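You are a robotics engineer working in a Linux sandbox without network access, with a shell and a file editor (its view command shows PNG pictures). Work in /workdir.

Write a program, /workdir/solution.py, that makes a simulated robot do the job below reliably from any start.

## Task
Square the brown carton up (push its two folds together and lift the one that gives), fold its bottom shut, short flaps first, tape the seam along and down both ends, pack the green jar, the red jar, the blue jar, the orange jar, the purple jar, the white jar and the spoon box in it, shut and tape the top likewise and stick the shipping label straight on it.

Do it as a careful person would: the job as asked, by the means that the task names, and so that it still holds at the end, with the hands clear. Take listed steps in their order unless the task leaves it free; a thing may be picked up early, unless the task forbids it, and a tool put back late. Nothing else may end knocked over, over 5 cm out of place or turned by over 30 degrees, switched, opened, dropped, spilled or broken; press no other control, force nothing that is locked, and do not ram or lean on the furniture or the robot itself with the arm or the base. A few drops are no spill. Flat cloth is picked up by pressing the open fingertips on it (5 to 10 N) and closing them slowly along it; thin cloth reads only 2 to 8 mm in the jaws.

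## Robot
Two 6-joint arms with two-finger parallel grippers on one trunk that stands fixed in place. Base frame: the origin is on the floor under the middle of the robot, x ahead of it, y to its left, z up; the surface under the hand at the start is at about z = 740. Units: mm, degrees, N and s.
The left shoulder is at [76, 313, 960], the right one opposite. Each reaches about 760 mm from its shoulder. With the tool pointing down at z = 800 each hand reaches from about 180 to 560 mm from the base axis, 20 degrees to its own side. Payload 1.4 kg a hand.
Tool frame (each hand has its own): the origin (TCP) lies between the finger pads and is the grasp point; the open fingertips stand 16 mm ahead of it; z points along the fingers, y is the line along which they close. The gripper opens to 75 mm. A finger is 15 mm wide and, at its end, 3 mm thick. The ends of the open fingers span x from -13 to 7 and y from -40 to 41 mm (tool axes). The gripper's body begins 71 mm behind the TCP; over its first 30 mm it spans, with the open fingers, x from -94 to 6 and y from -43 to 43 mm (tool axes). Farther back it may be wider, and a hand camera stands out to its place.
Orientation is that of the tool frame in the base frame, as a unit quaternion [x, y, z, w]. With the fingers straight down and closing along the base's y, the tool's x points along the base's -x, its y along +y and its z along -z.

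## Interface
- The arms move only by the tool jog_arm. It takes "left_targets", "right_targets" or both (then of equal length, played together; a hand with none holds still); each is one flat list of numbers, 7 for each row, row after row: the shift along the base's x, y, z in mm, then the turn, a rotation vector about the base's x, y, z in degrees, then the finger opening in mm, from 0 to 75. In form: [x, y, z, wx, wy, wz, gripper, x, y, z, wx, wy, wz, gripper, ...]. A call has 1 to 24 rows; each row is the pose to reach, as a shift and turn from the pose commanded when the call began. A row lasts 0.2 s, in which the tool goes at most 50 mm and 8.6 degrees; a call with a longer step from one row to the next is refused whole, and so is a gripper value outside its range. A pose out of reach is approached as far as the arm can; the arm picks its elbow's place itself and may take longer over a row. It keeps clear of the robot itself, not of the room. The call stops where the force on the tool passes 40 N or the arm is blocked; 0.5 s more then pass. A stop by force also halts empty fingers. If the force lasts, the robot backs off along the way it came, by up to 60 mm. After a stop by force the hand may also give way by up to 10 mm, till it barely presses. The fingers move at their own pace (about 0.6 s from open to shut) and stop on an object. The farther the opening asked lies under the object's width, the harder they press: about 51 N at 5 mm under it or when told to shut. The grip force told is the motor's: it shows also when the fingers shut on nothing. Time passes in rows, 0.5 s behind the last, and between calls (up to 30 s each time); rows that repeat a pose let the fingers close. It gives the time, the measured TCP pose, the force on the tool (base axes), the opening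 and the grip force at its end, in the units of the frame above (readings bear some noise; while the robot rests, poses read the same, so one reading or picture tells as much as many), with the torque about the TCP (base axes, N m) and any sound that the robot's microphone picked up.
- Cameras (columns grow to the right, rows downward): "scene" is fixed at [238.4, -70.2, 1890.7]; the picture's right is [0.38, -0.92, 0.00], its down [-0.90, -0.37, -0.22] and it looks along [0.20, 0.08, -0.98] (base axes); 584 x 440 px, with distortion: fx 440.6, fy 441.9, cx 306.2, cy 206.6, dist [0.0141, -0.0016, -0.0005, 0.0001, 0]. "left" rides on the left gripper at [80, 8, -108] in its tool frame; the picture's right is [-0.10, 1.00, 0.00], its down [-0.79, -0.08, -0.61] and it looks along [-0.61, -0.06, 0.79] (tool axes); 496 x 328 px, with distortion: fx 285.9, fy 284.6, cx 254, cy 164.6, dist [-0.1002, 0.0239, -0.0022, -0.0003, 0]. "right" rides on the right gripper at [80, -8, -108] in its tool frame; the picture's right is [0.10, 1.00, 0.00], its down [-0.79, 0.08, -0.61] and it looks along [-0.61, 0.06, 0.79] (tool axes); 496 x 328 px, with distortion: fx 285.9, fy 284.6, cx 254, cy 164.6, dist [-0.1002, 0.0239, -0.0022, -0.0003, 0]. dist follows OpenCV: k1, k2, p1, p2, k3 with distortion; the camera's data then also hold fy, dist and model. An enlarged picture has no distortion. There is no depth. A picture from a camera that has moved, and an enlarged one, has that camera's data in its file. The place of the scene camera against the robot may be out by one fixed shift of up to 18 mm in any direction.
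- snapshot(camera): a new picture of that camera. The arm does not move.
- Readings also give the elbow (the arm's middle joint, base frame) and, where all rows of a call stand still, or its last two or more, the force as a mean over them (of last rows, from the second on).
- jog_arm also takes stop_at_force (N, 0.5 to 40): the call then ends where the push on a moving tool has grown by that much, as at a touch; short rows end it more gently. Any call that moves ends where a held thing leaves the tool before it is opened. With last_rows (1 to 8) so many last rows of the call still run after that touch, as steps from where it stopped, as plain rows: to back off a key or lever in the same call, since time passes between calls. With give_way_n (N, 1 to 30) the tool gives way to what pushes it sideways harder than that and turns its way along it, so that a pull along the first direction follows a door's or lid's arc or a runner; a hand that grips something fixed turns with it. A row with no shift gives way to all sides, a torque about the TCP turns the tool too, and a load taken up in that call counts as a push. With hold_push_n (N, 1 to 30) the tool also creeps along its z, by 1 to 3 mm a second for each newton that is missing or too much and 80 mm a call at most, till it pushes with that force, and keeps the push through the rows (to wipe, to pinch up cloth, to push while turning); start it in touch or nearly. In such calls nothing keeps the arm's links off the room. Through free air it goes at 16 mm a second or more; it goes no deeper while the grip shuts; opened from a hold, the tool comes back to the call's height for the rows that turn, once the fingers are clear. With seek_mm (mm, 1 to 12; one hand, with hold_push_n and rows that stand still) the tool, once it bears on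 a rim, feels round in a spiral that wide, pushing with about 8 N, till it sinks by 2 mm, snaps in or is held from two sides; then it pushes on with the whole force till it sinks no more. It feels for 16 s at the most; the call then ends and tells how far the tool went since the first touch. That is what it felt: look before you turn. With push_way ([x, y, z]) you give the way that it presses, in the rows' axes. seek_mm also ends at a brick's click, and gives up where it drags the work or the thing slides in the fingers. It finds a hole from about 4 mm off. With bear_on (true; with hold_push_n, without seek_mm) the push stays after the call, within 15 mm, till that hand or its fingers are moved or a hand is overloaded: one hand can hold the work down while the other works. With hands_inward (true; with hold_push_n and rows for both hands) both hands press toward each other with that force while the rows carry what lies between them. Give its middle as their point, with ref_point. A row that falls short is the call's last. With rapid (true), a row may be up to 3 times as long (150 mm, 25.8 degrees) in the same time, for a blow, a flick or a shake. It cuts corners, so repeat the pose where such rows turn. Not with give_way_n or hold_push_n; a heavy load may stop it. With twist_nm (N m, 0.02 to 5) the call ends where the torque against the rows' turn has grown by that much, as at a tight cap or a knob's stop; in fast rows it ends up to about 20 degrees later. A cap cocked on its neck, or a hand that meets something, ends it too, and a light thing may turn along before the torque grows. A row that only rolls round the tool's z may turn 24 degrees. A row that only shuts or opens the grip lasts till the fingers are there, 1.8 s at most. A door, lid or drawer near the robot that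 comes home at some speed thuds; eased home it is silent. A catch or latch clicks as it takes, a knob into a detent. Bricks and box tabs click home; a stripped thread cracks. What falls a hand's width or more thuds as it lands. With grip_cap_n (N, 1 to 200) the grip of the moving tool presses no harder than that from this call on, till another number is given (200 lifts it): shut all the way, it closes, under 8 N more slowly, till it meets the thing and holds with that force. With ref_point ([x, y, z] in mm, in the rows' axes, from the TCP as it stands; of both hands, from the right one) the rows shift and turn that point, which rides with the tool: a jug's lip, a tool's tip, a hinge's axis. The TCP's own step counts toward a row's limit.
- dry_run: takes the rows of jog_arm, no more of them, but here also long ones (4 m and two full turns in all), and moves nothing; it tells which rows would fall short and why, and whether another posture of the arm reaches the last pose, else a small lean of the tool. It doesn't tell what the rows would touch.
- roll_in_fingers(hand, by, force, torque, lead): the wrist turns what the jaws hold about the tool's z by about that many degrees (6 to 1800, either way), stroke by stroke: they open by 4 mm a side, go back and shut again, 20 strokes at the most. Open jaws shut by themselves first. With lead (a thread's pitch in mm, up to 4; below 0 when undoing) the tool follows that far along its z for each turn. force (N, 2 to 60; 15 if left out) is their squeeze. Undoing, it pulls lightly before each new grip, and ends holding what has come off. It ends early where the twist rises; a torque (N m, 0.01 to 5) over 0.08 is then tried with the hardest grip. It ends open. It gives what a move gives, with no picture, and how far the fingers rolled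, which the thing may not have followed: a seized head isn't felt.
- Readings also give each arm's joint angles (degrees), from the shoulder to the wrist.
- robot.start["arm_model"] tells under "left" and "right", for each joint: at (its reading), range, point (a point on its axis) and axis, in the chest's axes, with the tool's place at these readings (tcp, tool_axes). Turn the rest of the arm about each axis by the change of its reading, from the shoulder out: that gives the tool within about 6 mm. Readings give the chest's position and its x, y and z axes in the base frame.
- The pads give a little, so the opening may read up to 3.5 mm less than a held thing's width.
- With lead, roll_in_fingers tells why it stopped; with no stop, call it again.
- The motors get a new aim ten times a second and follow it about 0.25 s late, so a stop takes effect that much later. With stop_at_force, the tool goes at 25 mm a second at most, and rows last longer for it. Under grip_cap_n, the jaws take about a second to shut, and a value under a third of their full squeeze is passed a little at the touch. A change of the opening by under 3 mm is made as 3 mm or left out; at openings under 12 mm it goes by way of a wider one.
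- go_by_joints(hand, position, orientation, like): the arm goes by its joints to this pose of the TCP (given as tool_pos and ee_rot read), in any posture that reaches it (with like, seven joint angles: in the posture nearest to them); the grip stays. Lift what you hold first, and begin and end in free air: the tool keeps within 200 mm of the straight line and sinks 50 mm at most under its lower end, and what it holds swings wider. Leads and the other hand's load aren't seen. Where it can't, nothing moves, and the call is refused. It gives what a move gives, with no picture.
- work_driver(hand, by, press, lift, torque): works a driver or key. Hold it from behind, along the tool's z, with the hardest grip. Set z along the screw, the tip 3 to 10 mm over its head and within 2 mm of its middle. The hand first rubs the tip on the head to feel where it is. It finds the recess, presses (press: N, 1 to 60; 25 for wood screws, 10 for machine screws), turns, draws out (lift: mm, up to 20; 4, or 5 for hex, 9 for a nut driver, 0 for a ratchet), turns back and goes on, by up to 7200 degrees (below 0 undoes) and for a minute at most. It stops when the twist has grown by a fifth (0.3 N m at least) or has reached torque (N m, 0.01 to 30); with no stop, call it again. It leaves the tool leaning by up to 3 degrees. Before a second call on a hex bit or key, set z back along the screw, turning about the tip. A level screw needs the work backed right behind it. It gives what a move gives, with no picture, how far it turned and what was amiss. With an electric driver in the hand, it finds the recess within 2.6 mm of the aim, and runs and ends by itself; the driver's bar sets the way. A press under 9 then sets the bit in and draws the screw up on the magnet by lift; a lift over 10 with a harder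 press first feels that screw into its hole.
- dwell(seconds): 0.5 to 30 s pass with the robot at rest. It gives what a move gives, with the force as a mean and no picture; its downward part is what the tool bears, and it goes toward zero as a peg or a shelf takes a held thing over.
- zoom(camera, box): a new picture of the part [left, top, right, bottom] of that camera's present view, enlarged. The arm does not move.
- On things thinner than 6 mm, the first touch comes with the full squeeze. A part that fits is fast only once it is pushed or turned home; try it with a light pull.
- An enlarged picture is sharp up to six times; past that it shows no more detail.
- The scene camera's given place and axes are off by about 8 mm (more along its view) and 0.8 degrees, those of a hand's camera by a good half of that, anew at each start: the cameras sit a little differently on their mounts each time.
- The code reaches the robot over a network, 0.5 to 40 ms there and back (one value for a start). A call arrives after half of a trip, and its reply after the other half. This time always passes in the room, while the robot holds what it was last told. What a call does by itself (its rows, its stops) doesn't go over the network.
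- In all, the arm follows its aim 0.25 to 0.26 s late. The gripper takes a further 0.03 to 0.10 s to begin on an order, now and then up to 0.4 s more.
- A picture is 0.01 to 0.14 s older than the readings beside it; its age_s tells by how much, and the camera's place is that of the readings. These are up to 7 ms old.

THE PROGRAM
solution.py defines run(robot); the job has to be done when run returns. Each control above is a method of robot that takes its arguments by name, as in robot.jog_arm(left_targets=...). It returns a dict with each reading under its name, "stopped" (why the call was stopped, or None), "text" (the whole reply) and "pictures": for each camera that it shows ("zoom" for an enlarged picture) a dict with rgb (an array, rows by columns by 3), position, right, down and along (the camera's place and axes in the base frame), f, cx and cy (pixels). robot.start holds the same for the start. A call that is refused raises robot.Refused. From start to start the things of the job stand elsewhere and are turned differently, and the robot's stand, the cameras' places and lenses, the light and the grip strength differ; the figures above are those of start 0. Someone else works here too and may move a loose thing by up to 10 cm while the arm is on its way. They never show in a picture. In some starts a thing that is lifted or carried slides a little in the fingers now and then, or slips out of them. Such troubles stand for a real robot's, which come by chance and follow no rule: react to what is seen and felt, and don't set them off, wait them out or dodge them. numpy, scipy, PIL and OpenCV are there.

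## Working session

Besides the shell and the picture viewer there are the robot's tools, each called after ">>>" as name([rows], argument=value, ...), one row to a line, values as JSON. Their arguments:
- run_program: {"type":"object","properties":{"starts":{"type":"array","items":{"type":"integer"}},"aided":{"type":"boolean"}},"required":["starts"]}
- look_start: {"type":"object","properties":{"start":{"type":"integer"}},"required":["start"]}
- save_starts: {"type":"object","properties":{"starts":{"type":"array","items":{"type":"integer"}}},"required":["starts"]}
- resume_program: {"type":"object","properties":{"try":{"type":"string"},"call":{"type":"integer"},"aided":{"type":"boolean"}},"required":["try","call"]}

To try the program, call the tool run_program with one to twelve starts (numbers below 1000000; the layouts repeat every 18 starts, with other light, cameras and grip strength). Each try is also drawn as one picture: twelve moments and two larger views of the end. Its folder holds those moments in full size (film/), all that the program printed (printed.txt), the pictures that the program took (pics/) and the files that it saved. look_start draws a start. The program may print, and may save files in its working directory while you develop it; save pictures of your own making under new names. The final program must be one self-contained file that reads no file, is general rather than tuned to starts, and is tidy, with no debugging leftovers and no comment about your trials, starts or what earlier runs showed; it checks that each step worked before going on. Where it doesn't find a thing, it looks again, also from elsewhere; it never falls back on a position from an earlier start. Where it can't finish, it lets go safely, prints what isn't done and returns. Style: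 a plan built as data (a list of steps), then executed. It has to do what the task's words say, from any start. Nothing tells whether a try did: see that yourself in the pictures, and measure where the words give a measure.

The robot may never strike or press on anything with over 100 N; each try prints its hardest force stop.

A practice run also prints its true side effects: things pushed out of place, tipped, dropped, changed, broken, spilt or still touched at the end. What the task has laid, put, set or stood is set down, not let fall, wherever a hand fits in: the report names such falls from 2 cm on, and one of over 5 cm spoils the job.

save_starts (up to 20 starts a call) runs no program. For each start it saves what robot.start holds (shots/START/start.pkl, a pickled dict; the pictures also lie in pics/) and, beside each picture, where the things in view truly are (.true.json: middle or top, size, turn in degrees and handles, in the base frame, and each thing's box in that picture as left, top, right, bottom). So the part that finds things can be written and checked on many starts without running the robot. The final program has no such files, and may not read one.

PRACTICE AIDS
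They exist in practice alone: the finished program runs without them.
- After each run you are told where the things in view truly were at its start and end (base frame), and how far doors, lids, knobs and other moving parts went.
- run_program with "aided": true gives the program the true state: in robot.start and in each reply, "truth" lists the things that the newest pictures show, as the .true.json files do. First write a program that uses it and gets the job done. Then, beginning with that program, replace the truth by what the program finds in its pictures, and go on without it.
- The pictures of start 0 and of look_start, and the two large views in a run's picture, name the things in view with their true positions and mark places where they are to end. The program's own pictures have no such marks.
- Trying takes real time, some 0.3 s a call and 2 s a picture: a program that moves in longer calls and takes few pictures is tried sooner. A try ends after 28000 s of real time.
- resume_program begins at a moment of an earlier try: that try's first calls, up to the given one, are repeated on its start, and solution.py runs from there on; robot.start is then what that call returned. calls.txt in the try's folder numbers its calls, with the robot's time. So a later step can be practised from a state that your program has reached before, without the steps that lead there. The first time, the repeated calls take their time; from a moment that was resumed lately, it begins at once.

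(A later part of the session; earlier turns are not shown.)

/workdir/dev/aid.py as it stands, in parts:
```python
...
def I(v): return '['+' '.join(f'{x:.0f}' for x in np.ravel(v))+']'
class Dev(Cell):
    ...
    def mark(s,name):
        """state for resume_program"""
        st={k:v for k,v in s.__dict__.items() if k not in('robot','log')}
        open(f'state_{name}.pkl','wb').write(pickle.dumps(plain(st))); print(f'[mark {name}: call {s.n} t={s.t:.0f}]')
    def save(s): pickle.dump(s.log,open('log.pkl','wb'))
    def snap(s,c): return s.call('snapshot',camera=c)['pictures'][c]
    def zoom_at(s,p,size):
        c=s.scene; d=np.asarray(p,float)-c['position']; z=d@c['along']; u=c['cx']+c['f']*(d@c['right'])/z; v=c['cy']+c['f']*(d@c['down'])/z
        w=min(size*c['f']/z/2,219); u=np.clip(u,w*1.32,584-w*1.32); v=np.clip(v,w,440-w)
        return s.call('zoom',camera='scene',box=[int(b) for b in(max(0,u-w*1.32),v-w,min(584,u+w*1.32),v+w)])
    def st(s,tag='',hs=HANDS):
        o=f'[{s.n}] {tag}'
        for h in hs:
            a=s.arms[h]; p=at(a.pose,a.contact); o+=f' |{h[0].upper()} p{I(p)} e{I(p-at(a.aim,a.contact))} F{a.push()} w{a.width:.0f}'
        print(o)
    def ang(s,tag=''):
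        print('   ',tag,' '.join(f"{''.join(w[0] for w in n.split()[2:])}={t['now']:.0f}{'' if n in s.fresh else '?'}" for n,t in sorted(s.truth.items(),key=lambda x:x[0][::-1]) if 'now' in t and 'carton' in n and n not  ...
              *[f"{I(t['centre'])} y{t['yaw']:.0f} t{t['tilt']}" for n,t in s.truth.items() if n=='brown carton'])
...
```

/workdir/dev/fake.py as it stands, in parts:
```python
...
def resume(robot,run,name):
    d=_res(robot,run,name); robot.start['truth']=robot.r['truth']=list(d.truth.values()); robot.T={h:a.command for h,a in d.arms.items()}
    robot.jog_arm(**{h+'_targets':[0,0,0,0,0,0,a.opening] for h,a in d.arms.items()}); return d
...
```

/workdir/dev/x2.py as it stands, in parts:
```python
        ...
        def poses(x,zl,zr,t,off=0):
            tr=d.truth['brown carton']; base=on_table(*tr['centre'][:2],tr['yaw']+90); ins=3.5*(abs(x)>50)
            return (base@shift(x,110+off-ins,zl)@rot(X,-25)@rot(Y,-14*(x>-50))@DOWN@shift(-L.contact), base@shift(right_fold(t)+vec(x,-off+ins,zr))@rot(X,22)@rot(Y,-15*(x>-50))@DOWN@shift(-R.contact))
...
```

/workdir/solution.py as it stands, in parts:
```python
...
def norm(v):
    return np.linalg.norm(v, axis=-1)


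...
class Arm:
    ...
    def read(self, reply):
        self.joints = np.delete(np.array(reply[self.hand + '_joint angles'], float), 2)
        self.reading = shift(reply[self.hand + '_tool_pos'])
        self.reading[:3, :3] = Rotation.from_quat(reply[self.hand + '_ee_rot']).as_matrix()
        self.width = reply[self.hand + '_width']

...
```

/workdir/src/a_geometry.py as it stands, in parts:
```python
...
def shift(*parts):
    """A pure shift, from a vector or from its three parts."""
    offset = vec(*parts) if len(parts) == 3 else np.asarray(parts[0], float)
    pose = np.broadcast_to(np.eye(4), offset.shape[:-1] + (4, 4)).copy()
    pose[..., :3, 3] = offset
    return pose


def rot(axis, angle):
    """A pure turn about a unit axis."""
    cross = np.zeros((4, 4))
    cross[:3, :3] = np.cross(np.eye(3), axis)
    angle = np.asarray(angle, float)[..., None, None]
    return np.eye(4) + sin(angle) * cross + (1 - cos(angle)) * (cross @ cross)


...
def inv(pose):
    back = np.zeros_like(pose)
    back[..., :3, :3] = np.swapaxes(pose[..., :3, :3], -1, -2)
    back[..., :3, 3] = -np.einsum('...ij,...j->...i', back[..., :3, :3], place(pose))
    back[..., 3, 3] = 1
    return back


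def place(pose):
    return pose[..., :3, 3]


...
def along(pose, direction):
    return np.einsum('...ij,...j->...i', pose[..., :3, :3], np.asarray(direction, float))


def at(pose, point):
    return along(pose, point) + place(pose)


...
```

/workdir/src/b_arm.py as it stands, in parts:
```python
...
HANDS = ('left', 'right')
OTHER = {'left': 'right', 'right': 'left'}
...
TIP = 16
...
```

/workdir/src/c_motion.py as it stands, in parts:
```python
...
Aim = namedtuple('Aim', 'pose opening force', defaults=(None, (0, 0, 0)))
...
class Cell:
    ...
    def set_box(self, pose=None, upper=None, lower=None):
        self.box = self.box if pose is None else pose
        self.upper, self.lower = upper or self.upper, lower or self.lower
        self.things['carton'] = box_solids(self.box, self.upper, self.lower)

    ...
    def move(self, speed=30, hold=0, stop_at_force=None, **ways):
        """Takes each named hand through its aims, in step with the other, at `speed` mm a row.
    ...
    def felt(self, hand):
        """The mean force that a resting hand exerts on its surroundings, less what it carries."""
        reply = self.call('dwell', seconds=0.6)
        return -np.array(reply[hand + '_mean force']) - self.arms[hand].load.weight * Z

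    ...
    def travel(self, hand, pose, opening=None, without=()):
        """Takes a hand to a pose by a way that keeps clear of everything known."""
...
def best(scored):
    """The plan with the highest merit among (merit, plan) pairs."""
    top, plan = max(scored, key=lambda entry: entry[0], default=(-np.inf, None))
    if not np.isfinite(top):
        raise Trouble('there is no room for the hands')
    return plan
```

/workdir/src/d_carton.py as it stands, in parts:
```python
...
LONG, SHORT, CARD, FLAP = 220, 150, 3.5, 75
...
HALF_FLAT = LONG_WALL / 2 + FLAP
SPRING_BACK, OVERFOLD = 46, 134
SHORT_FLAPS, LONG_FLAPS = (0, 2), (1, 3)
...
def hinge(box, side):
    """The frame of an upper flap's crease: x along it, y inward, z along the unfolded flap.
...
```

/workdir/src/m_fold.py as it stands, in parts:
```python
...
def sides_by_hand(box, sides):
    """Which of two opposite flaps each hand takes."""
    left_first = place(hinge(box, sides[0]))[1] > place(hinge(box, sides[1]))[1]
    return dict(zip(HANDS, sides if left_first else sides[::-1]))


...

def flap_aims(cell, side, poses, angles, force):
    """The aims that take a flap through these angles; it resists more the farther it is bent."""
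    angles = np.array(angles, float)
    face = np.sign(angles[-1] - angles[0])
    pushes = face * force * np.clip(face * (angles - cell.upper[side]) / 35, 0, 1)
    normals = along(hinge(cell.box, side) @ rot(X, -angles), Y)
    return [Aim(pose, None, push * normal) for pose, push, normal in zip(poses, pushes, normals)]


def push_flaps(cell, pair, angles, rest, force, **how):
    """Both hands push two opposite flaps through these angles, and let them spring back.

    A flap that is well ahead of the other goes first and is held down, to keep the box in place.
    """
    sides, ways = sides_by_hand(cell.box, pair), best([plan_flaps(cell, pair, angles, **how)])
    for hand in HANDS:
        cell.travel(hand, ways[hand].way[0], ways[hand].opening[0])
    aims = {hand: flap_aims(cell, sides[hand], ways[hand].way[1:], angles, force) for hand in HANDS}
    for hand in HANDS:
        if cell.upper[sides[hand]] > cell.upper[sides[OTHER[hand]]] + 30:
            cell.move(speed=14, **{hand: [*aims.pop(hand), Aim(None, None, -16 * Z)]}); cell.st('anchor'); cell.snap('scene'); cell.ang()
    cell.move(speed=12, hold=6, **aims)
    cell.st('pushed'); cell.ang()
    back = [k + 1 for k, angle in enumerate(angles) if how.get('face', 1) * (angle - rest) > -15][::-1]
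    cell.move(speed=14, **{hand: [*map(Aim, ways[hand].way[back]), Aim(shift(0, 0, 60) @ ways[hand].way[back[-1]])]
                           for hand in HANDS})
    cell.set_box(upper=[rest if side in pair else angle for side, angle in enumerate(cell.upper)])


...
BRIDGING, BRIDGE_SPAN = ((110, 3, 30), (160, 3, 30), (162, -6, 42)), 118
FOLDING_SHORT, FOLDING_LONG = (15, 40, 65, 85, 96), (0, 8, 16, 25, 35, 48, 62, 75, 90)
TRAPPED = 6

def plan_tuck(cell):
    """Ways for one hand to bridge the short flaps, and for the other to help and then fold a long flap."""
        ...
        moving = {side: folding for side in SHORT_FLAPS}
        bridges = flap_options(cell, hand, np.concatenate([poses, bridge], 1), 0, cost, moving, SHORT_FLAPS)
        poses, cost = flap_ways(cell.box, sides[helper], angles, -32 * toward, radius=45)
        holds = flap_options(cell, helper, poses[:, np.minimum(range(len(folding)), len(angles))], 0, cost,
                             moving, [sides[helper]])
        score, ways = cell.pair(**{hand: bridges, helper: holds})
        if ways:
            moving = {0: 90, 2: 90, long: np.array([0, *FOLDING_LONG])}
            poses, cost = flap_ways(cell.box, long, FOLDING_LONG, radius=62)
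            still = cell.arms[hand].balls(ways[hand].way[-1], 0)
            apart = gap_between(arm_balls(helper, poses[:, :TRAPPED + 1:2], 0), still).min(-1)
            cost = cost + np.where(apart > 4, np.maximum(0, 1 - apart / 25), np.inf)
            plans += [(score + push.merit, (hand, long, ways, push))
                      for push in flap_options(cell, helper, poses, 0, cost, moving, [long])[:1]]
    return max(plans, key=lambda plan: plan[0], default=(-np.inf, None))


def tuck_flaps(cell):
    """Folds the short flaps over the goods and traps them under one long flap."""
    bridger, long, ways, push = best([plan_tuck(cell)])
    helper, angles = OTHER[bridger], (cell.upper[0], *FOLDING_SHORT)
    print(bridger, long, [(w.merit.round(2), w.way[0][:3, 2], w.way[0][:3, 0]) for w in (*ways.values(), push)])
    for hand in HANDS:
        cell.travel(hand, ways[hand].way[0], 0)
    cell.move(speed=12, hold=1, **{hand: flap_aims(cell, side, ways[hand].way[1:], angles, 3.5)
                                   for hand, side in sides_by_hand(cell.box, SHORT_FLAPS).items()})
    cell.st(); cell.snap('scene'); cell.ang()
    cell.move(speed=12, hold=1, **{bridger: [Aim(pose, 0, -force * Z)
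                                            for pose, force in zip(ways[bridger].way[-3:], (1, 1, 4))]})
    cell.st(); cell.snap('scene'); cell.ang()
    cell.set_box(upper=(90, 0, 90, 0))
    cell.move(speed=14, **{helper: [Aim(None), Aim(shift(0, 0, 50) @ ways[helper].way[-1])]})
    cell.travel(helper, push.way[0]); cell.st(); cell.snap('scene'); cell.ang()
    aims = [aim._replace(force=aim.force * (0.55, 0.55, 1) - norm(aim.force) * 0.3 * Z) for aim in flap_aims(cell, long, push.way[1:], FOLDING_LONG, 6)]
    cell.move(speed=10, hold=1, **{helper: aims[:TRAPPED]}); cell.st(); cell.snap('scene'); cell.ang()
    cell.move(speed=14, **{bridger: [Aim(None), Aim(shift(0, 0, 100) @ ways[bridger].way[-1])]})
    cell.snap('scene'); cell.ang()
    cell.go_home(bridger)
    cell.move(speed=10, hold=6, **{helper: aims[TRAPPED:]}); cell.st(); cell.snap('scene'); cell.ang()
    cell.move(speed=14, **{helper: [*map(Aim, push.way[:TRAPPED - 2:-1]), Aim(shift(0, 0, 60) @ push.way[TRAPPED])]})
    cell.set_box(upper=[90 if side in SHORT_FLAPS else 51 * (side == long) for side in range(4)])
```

View /workdir/pics/m.png

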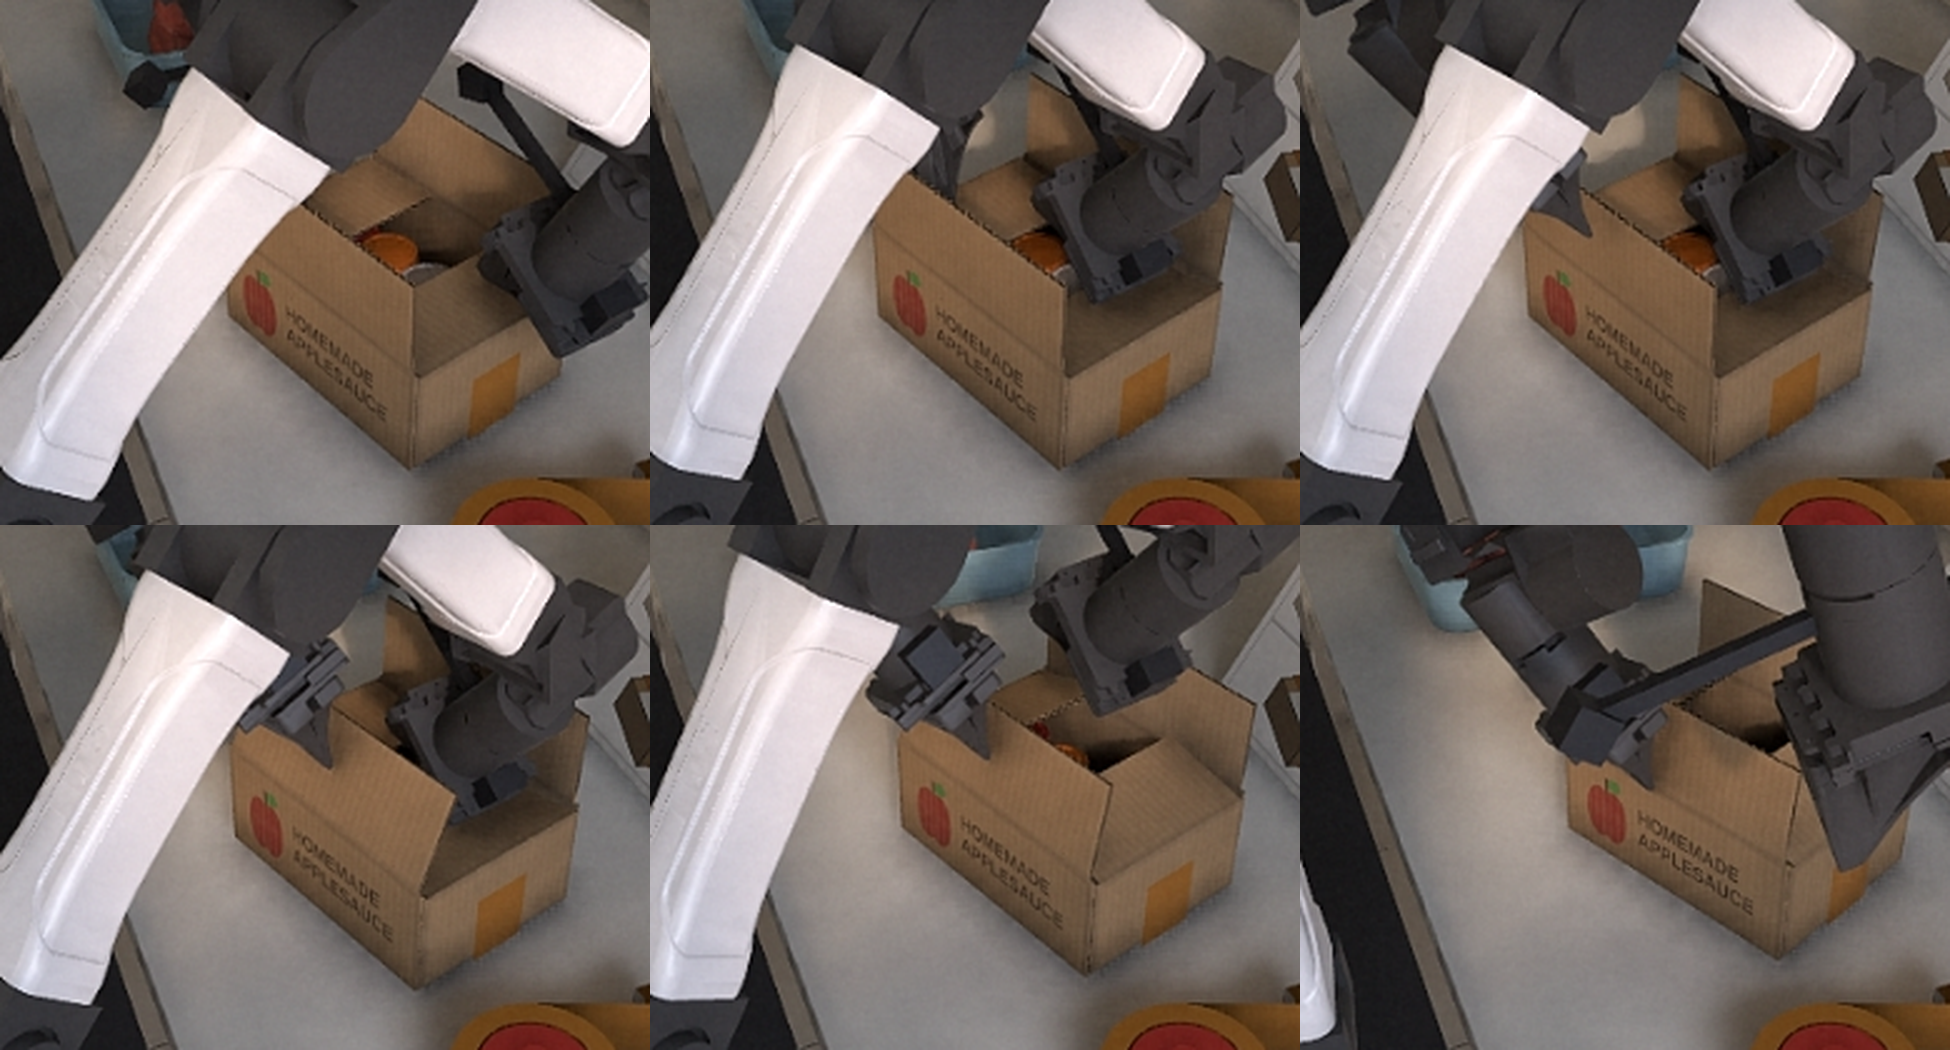

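```bash
cd /workdir; cat dev/b.sh; cat dev/fake.py | head -50; cat > dev/x14.py <<'E'
def run(robot):
    d=resume(robot,'052','moved'); d.n=396; cell=d
    try:
        bridger, long, ways, push = best([plan_tuck(cell)])
        helper, angles = OTHER[bridger], (cell.upper[0], *FOLDING_SHORT)
        for hand in HANDS:
            cell.travel(hand, ways[hand].way[0], 0)
        cell.move(speed=12, hold=1, **{hand: flap_aims(cell, side, ways[hand].way[1:], angles, 3.5)
                                       for hand, side in sides_by_hand(cell.box, SHORT_FLAPS).items()})
        cell.move(speed=12, hold=1, **{bridger: [Aim(pose, 0, -force * Z)
                                                for pose, force in zip(ways[bridger].way[-3:], (1, 1, 4))]})
        cell.set_box(upper=(90, 0, 90, 0))
        cell.move(speed=14, **{helper: [Aim(None), Aim(shift(0, 0, 50) @ ways[helper].way[-1])]})
        d.x=dict(ways=ways,push=push,long=long); d.mark('bridged')
        cell.travel(helper, push.way[0]); cell.st(); cell.snap('scene'); cell.ang()
        H=hinge(d.box,long); print('felt0',along(inv(H),d.felt('left')),along(inv(H),d.felt('right')))
        for k,a in enumerate(FOLDING_LONG[:7]):
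            cell.move(speed=10,hold=1,left=Aim(push.way[k+1],0,along(H@rot(X,-a),Y)*min(a/15,3)))
            f=d.felt('left'); g=d.felt('right'); d.snap('scene')
            print(a,'tip',I(at(inv(H),at(d.arms['left'].pose,TIP*Z))),'aim',I(at(inv(H),at(push.way[k+1],TIP*Z))),'felt',along(inv(H),f),'R',I(at(inv(H),at(d.arms['right'].pose,TIP*Z))),along(inv(H),g),end=''); d.ang()
        d.snap('left'); d.snap('right'); d.zoom_at(place(d.box),300)
    finally: d.save()
E
dev/b.sh dev/x14.py; python3 dev/fake.py 2>&1 | tail -5
```

```text
#!/bin/bash
# b.sh experiment.py -> solution.py from src modules + aids + experiment
cd /workdir; cat src/[a-y]*.py dev/aid.py "$@" > solution.py; python3 -m py_compile solution.py
"""runs solution.py against a kinematic stand-in (no physics) to catch errors"""
import sys,pickle,numpy as np,os
sys.path.insert(0,'/workdir'); os.chdir('/tmp')
import solution as S
class Fake:
    class Refused(Exception): pass
    def __init__(s,start):
        s.start=pickle.load(open(f'/workdir/shots/{start}/start.pkl','rb'))
        sys.path.insert(0,'/workdir/dev'); import lay
        s.start['truth']=list(lay.truth(start).values()); s.r=dict(s.start); s.T={h:S.Arm(h,s.start).reading for h in S.HANDS}; s.rows=0
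    def jog_arm(s,**kw):
        n=0
        for h in S.HANDS:
            if h+'_targets' in kw:
                rows=np.reshape(kw[h+'_targets'],(-1,7)); n=len(rows); r=rows[-1]; T=S.twist([0,0,0,*r[3:6]])@s.T[h]; T[:3,3]=s.T[h][:3,3]+r[:3]; s.T[h]=T; q=S.inverse(h,T)
                s.r.update({h+'_tool_pos':list(T[:3,3]),h+'_ee_rot':list(S.Rotation.from_matrix(T[:3,:3]).as_quat()),h+'_width':r[6],h+'_joint angles':[*q[:2],0,*q[2:]]})
        s.r.update(t=s.r['t']+.5+.2*n,stopped=None,text='',pictures={}); return dict(s.r)
    def snapshot(s,camera): return dict(s.r,pictures=s.start['pictures'])
    def zoom(s,camera,box): return dict(s.r,pictures={'zoom':s.start['pictures'][camera]})
    def dwell(s,seconds): return dict(s.r,**{h+'_mean force':[0,0,0] for h in S.HANDS})
S.FAKE=True; S.expect=lambda *a:None
_res=S.resume
def resume(robot,run,name):
    d=_res(robot,run,name); robot.start['truth']=robot.r['truth']=list(d.truth.values()); robot.T={h:a.command for h,a in d.arms.items()}
    robot.jog_arm(**{h+'_targets':[0,0,0,0,0,0,a.opening] for h,a in d.arms.items()}); return d
S.resume=resume
S.run(Fake(int(sys.argv[1]) if len(sys.argv)>1 else 6))
16 tip [-0 12 63] aim [1 9 62] felt [0. 0. 0.] R [-50 109 -14] [0. 0. 0.]     lw=90 rw=90 bbf=90 lbf=90 rbf=90 fbf=90 ltf=6 rtf=5 [477 -4 787] y-71 t90
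25 tip [-1 22 60] aim [1 19 60] felt [0. 0. 0.] R [-50 109 -14] [0. 0. 0.]     lw=90 rw=90 bbf=90 lbf=90 rbf=90 fbf=90 ltf=6 rtf=5 [477 -4 787] y-71 t90
35 tip [-3 33 55] aim [1 29 56] felt [0. 0. 0.] R [-50 109 -14] [0. 0. 0.]     lw=90 rw=90 bbf=90 lbf=90 rbf=90 fbf=90 ltf=6 rtf=5 [477 -4 787] y-71 t90
48 tip [-5 44 44] aim [1 41 47] felt [0. 0. 0.] R [-50 109 -14] [0. 0. 0.]     lw=90 rw=90 bbf=90 lbf=90 rbf=90 fbf=90 ltf=6 rtf=5 [477 -4 787] y-71 t90
62 tip [-6 52 31] aim [1 51 35] felt [0. 0. 0.] R [-50 109 -14] [0. 0. 0.]     lw=90 rw=90 bbf=90 lbf=90 rbf=90 fbf=90 ltf=6 rtf=5 [477 -4 787] y-71 t90
```

>>> resume_program(try="052_start6", call=396, aided=true)

```text
start 6: the program ran to its end; ended at 789 s after 41 calls; force stops 0; side effects: carton left top is still touched; carton back top is still touched; carton right top is still touched; picture: runs/053_start6/film.png
truly, at the start (base frame, mm): brown carton middle [373.0, 5.0, 742.0], turned -90.0 degrees; green jar middle [244.0, 161.0, 768.0], turned 162.0 degrees; brown carton inside top [333.0, 5.0, 818.0], turned -90.0 degrees; red jar middle [242.0, 236.0, 768.0], turned 97.0 degrees; blue jar middle [449.0, 180.0, 768.0], turned 134.0 degrees; orange jar middle [317.0, 239.0, 768.0], turned -89.0 degrees; purple jar middle [575.0, 93.0, 768.0], turned -171.0 degrees; white jar middle [446.0, 279.0, 768.0], turned -28.0 degrees; spoon box middle [600.0, 204.0, 756.0], turned 100.0 degrees; shipping label middle [483.0, -465.0, 815.0], turned -90.0 degrees; brown carton front bottom flap middle [289.0, 5.0, 742.0], turned to 0.0 degrees (shut 90.0, open 0.0); brown carton left bottom flap middle [293.0, 40.0, 748.0], turned to 0.0 degrees (shut 90.0, open 0.0); brown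 carton back bottom flap middle [289.0, -145.0, 751.0], turned to 0.0 degrees (shut 90.0, open 0.0); brown carton left wall middle [373.0, 40.0, 748.0], turned to 2.0 degrees (shut 90.0, open 0.0); brown carton back wall middle [373.0, -145.0, 751.0], turned to 178.0 degrees (shut 90.0, open 0.0); brown carton right bottom flap middle [293.0, -180.0, 744.0], turned to -0.0 degrees (shut 90.0, open 0.0)
truly, at the end (base frame, mm): brown carton middle [478.0, -4.0, 787.0], turned -71.0 degrees; blue jar middle [359.0, -8.0, 775.0], turned 18.0 degrees; orange jar middle [419.0, 12.0, 775.0], turned 155.0 degrees; purple jar middle [377.0, -52.0, 771.0], turned 173.0 degrees; white jar middle [435.0, -33.0, 773.0], turned -70.0 degrees; spoon box middle [428.0, -98.0, 763.0], turned 18.0 degrees; shipping label middle [483.0, -465.0, 815.0], turned -90.0 degrees; brown carton back top flap middle [362.0, -44.0, 855.0], turned to 54.3 degrees (shut 90.0, open 0.0); brown carton left top flap middle [382.0, 41.0, 826.0], turned to 95.2 degrees (shut 90.0, open 0.0); brown carton front top flap middle [479.0, -4.0, 871.0], turned to -1.4 degrees (shut 90.0, open 0.0); brown carton left wall middle [369.0, 77.0, 787.0], turned to 89.6 degrees (shut 90.0, open 0.0); brown carton back wall middle [332.0, -54.0, 787.0], turned to 90.4 degrees (shut 90.0, open 0.0); brown carton right top flap middle [429.0, -100.0, 822.0], turned to 101.0 degrees (shut 90.0, open 0.0); brown carton left bottom flap middle [382.0, 41.0, 745.0], turned to 89.7 degrees (shut 90.0, open 0.0); brown carton front bottom flap middle [441.0, -16.0, 742.0], turned to 90.0 degrees (shut 90.0, open 0.0); brown carton back bottom flap middle [368.0, -42.0, 742.0], turned to 90.0 degrees (shut 90.0, open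 0.0)
truly, parts that move: brown carton front bottom flap turns from 90 (shut) to 0 (open) degrees: 0 at the start, 0 to 90 on the way, 90 at the end; brown carton left bottom flap turns from 90 (shut) to 0 (open) degrees: 0 at the start, 0 to 89.8 on the way, 89.7 at the end; brown carton back bottom flap turns from 90 (shut) to 0 (open) degrees: 0 at the start, 0 to 90 on the way, 90 at the end; brown carton left wall turns from 90 (shut) to 0 (open) degrees: 2 at the start, 2 to 89.6 on the way, 89.6 at the end; brown carton back wall turns from 90 (shut) to 0 (open) degrees: 178 at the start, 90.4 to 178 on the way, 90.4 at the end; brown carton right bottom flap turns from 90 (shut) to 0 (open) degrees: -0 at the start, -0 to 89.8 on the way, 89.7 at the end; brown carton right top flap turns from 90 (shut) to 0 (open) degrees: -49.8 at the start, -49.8 to 101 on the way, 101 at the end; brown carton left top flap turns from 90 (shut) to 0 (open) degrees: -50.7 at the start, -50.7 to 95.2 on the way, 95.2 at the end
[mark bridged: call 401 t=751]
[403]  |L p[312 -63 897] e[0 -2 0] F[-0.1  0.7  1. ] w0 |R p[423 33 827] e[1 -3 -5] F[-0.5  0.8 -2.6] w0
     lw=90 rw=90? bbf=90? lbf=90 rbf=90? fbf=90 ltf=95 rtf=101 [477 -4 787] y-71 t90
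felt0 [ 1.4 -0.1  0.1] [ 0.1  0.1 -5.4]
0 tip [1 -8 63] aim [1 -8 62] felt [ 0.8  0.2 -0.1] R [-52 113 -8] [-0.2  0.2 -5.7]     lw=90 rw=90? bbf=90? lbf=90 rbf=90? fbf=90 ltf=95 rtf=101? [477 -4 787] y-71 t90
8 tip [1 -1 63] aim [1 1 63] felt [1.2 1.7 0. ] R [-53 113 -8] [-0.   0.1 -5.5]     lw=90 rw=90? bbf=90? lbf=90 rbf=90? fbf=90 btf=3 ltf=95 rtf=101? [477 -4 787] y-71 t90
16 tip [1 5 62] aim [1 9 62] felt [ 1.9  3.5 -0.9] R [-53 113 -8] [ 0.1  0.2 -5.6]     lw=90 rw=90? bbf=90? lbf=90 rbf=90? fbf=90 btf=8 ltf=95 rtf=101? [477 -4 787] y-71 t90
25 tip [2 11 58] aim [1 19 60] felt [ 0.7  5.5 -3.3] R [-53 114 -8] [ 0.2  0.3 -5.6]     lw=90 rw=90? bbf=90? lbf=90 rbf=90? fbf=90 btf=13 ltf=95 rtf=101? [477 -4 787] y-71 t90
35 tip [3 20 53] aim [1 29 56] felt [ 1.1  6.2 -2.8] R [-53 114 -8] [ 0.   0.1 -5.3]     lw=90 rw=90? bbf=90? lbf=90 rbf=90? fbf=90 btf=23 ltf=95 rtf=101? [478 -4 787] y-71 t90
48 tip [3 33 46] aim [1 41 47] felt [-0.3  5.4 -3.6] R [-53 114 -8] [-0.1  0.2 -5.5]     lw=90 rw=90? bbf=90? lbf=90 rbf=90? fbf=90 btf=38 ltf=95 rtf=101? [478 -4 787] y-71 t90
62 tip [3 44 34] aim [1 51 35] felt [ 0.1  4.7 -4.2] R [-53 114 -8] [ 0.3  0.1 -5.2]     lw=90 rw=90? bbf=90? lbf=90 rbf=90? fbf=90? btf=54 ltf=95 rtf=101 [478 -4 787] y-71 t90
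```

```bash
cd /workdir; python3 - <<'E'
import re
p='src/m_fold.py'; s=open(p).read()
old=s[s.index('def flap_aims('):s.index('def push_flaps(')]
new='''def flap_aims(cell, side, poses, angles):
    """The aims that take a flap through these angles; a crease resists evenly once it yields."""
    angles, rest, crease = np.array(angles, float), cell.upper[side], hinge(cell.box, side)
    radius = norm(at(inv(crease) @ poses[-1], TIP * Z)[1:])
    bent = np.clip((angles - rest) / (13 + abs(rest) / 2), -1, 1)
    pushes = CREASE_TORQUE * (LONG if side in LONG_FLAPS else SHORT) / radius * bent
    normals = along(crease @ rot(X, -angles), Y)
    return [Aim(pose, None, push * normal) for pose, push, normal in zip(poses, pushes, normals)]


'''
s=s.replace(old,new)
s=s.replace("def push_flaps(cell, pair, angles, rest, force, **how):","def push_flaps(cell, pair, angles, rest, **how):")
s=s.replace("ways[hand].way[1:], angles, force) for","ways[hand].way[1:], angles) for")
s=s.replace("ways[hand].way[1:], angles, 3.5)","ways[hand].way[1:], angles)")
s=s.replace("    aims = [aim._replace(force=aim.force * (0.55, 0.55, 1) - norm(aim.force) * 0.3 * Z) for aim in flap_aims(cell, long, push.way[1:], FOLDING_LONG, 6)]\n","    aims = flap_aims(cell, long, push.way[1:], FOLDING_LONG)\n")
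s=s.replace("(0, 8, 16, 25, 35, 48, 62, 75, 90)\nTRAPPED = 6","(0, 8, 16, 25, 38, 52, 64, 77, 90)\nTRAPPED = 6")
s=s.replace("FOLDING_LONG, radius=62)","FOLDING_LONG, radius=64)").replace("(1, 1, 4))","(1, 1, 5))")
open(p,'w').write(s)
p='src/d_carton.py'; s=open(p).read()
s=s.replace("SPRING_BACK, OVERFOLD = 46, 134","OVERFOLD = 134\nCREASE_TORQUE = 1.55")
open(p,'w').write(s)
E
grep -n SPRING_BACK src/*; sed -n '/^def run/,$p' runs/035_start6/solution.py; sed -n '/^def run/,$p' runs/034_start6/solution.py;  sed -n '/^def run/,$p' runs/033_start6/solution.py; sed -n '/^def run/,$p' runs/032_start6/solution.py; cat dev/x7.py dev/x8.py
```

```text
def run(robot):
    d=resume(robot,'034','cut'); L,R=d.arms['left'],d.arms['right']
    try:
        box=true_box(d,1); d.things['carton']=box_solids(box,SHUT); R.contact=TIP*Z
        d.move(speed=12,left=[Aim(None),Aim(shift(0,0,40)@L.aim)]); d.go_home('left'); d.move(speed=15,right=Aim(shift(0,0,110)@R.aim))
        lay_gun(d,d.spot,d.grasp); d.snap('scene'); print(d.truth['red tape gun'],I(place(d.spot))); d.go_home('right')
        d.mark('taped')
        peek(d,'left',at(box,(113,0,10)),along(box,(-1,0,-.6)),230); d.go_home('left')
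        peek(d,'right',at(box,(-113,0,10)),along(box,(1,0,-.9)),230)
        peek(d,'right',vec(680,-100,860),vec(1,0,-.6),330); d.call('zoom',camera='right',box=[100,0,400,200])
    finally: d.save()
def run(robot):
    d=resume(robot,'033','half'); L,R=d.arms['left'],d.arms['right']
    try:
        box=true_box(d,1); seam=box@shift(0,0,49); G,N=tape_way(seam); P=G@d.grasp; T=np.cross(N,along(seam,Y)); print(T[6],along(seam,X))
        F=6.5; D=1.5
        A=lambda k,F=F,D=D:Aim(P[k],None,F*N[k]+D*T[k])
        d.move(speed=10,hold=1,right=Aim(shift(45*T[6])@P[6],None,F*N[6]+D*T[6])); tape_rep(d,seam,'s5')
        d.move(speed=12,left=[Aim(None,None,-8*Z),Aim(shift(0,0,10)@L.aim),Aim(shift(0,0,50)@shift(40*T[6])@L.aim)]); tape_rep(d,seam,'let go')
        d.things['carton']=box_solids(box,SHUT)
        t0=time.time(); o=best((o.merit,o) for o in press_options(d,seam,[(x,y) for x in(-70,0,60) for y in(-50,50)],0,R.balls(P[8:]))); print(o.merit,o.way[-1][:3,2],I(at(inv(seam)@o.way[-1],TIP*Z)),time.time()-t0)
        d.go_home('left')
        d.move(speed=10,hold=1,right=[A(7),A(8)]); tape_rep(d,seam,8); d.mark('end')
        d.travel('left',o.way[0],0); d.move(speed=12,left=[Aim(o.way[2]),Aim(o.way[3],0,-8*Z)]); print(d.press('left',-Z,16)); d.mark('anchor')
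        d.move(speed=8,hold=1,right=[A(9),A(10),A(11)]); tape_rep(d,seam,11)
        d.move(speed=8,hold=1,right=[A(12)]); tape_rep(d,seam,12); d.mark('down')
        d.move(speed=8,hold=1,right=[A(13,4,0)]); tape_rep(d,seam,13)
        d.move(speed=8,hold=1,right=[A(14,0,0)]); tape_rep(d,seam,14); d.snap('left'); d.mark('cut')
    finally: d.save()
def run(robot):
    d=resume(robot,'032','touch'); L,R=d.arms['left'],d.arms['right']
    try:
        box=true_box(d,1); seam=box@shift(0,0,49); G,N=tape_way(seam); P=G@d.grasp
        for i,F in enumerate((5.5,7.5,10)):
            d.move(speed=8,hold=5,right=[Aim(shift(0,0,12*i)@P[1],None,F*N[1])]); tape_rep(d,seam,F,0)
            d.move(speed=6,hold=1,right=[Aim(shift(0,0,12*i+12)@P[1],None,F*N[1])]); tape_rep(d,seam,F,160)
        F=8
        d.move(speed=8,hold=1,right=[Aim(P[k],None,F*N[k]) for k in(2,3,4,5)]); tape_rep(d,seam,5)
        d.move(speed=10,hold=1,right=[Aim(P[k],None,F*N[k]) for k in(6,)]); tape_rep(d,seam,6); gun_now(d); d.mark('half')
    finally: d.save()
def run(robot):
    d=resume(robot,'031','held'); L,R=d.arms['left'],d.arms['right']
    try:
        if 'FAKE' not in globals(): L.command=shift(10,-11.5,0)@L.command; R.command=shift(-8,8,0)@R.command
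        box=true_box(d,1); seam=box@shift(0,0,49); G,N=tape_way(seam); P=G@d.grasp; R.contact=at(inv(d.grasp),ROLLER)
        def rep(tag,pic=True):
            r=d.call('dwell',seconds=.6); p=at(inv(seam)@R.pose,R.contact); Gn=inv(seam)@R.pose@inv(d.grasp)
            print(tag,'roller',I(p),'e',I(atan2(-Gn[2,0],-Gn[0,0])),'axis',I(100*Gn[:3,2]),'F',along(inv(seam),R.push()),'felt',along(inv(seam),-np.array(r['right_mean force'])-4.6*Z),'L',r['left_mean force'],end='')
            if pic: d.zoom_at(at(R.pose,R.contact),230)
            d.ang()
        o=best((o.merit,o) for o in press_options(d,seam,[(80,0)],44,R.balls(P[:7]))); print(o.merit,o.way[-1][:3,2])
        d.travel('left',o.way[0],44); d.move(speed=12,left=[Aim(o.way[1],44,-6*Z),Aim(o.way[2],44,-10*Z),Aim(o.way[3],44,-14*Z)]); print(d.press('left',-Z,19)); d.st(); d.snap('left')
        d.move(speed=15,hold=1,right=Aim(P[0])); rep('0'); gun_now(d)
        F=3.5
        d.move(speed=8,hold=1,right=[Aim(P[1]),Aim(P[1],None,F*N[1])]); rep('1'); d.mark('touch')
        d.move(speed=8,hold=1,right=[Aim(P[k],None,F*N[k]) for k in(2,)]); rep('2')
        d.move(speed=8,hold=1,right=[Aim(P[k],None,F*N[k]) for k in(3,4,5)]); rep('5')
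        d.move(speed=10,hold=1,right=[Aim(P[k],None,F*N[k]) for k in(6,)]); rep('6'); d.snap('left'); gun_now(d); d.mark('half')
    finally: d.save()
def run(robot):
    d=resume(robot,'029','long')
    try:
        d.things['robot']=Cell(robot).things['robot']; d.things.pop('mount')
        d.things['feeder']=[block(on_table(483,-465),(-57,-55,0),(105,55,76))]
        gun=true_gun(d); d.things['gun']=gun_solids(gun); d.gun0=gun; print(d.truth['red tape gun'])
        spot=plan_gun_turn(d,gun,20); print(I(place(spot)),heading(spot))
        d.grasp=gun_grasp(0,0); take_gun(d,gun,d.grasp); d.zoom_at(place(gun)+vec(80,0,50),330); gun_now(d,'lifted')
        lay_gun(d,spot,d.grasp); d.snap('scene'); print(d.truth['red tape gun']); d.mark('laid')
        gun=true_gun(d) if 'FAKE' not in globals() else spot; d.spot=gun
        d.grasp=gun_grasp(1,20); take_gun(d,gun,d.grasp); d.zoom_at(place(gun)+vec(80,50,50),330); d.snap('right'); gun_now(d,'lifted'); d.st()
        box=true_box(d,1); seam=box@shift(0,0,49); G,N=tape_way(seam); print(I(place(seam)),heading(seam)); print([int(x) for x in joint_room(d.arms['right'].joints_for(G@d.grasp))])
        d.travel('right',shift(0,0,40)@G[0]@d.grasp); d.snap('scene'); gun_now(d,'ready'); d.snap('right'); d.st(); d.mark('held')
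    finally: d.save()
def run(robot):
    d=resume(robot,'035','taped'); L,R=d.arms['left'],d.arms['right']
    try:
        lab=shift(483,-465,815); d.things['feeder']=feeder_solids(lab); box=true_box(d,1); seam=box@shift(0,0,49); top=[block(seam,(-113,-78,-90),(113,78,0))]
        c,G=label_pinches(); line=shift(28-57,0,2); goal=seam@shift(0,33,0)
        j,f=d.room('right',lab@line@G@shift(0,0,vec(-40,-20,0)),20,without=['feeder'],touched=d.things['feeder'])
        h=vec(80,55,36,18,2); lay=goal@shift(57-np.sqrt(86**2-np.minimum(h,55)**2),0,h)
        j2,f2=d.room('right',lay@G,10,without=['carton'],touched=top); m=merit(j,f)+merit(j2,f2)-c.dip.ravel()/40-np.abs(c.swing.ravel())/200
        n=m.argmax(); print([int(v[n,0]) for v in c],I((j[n],f[n],j2[n],f2[n]))); g=G[n,0]; P=lab@line@g; W=lay@g
        def show(tag,size=200):
            r=d.call('dwell',seconds=.6); d.zoom_at(at(R.pose,(0,0,40)),size); t=d.truth['shipping label']; print(tag,t['centre'],I(at(inv(seam),t['centre'])),t['yaw'],t['tilt'],t['foot_top_z'],'' if t['name'] in d.fresh else 'STALE',r['right_mean force'],r['right_width'])
        Q=shift(0,0,815-at(P,TIP*Z)[2])@P; d.travel('right',shift(-35,0,0)@Q,26); d.move(speed=10,hold=1,right=[Aim(Q),Aim(P)])
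        d.grip('right',0); show('shut')
        d.move(speed=10,hold=1,right=[Aim(shift(-5,0,12)@P),Aim(shift(-30,0,100)@P)]); show('up')
        R.load=Load(0,0*Z,carried(inv(g)@rot(Y,c.dip[n,0]+10),np.array([(x,y,0,15) for x in(20,55,90) for y in(-28,28)],float)))
        d.travel('right',W[0]); show('over'); d.mark('label')
        d.move(speed=8,hold=1,right=Aim(W[1])); show('touch')
        d.move(speed=6,hold=1,right=[Aim(w) for w in W[2:]]); show('laid'); d.mark('lay')
        d.grip('right',8); show('open')
        d.move(speed=6,hold=1,right=Aim(shift(along(goal,(-25,0,4)))@W[-1])); show('out')
        d.move(speed=15,hold=1,right=Aim(shift(along(goal,(-60,0,50)))@W[-1])); show('away',300); d.mark('away')
    finally: d.save()
```

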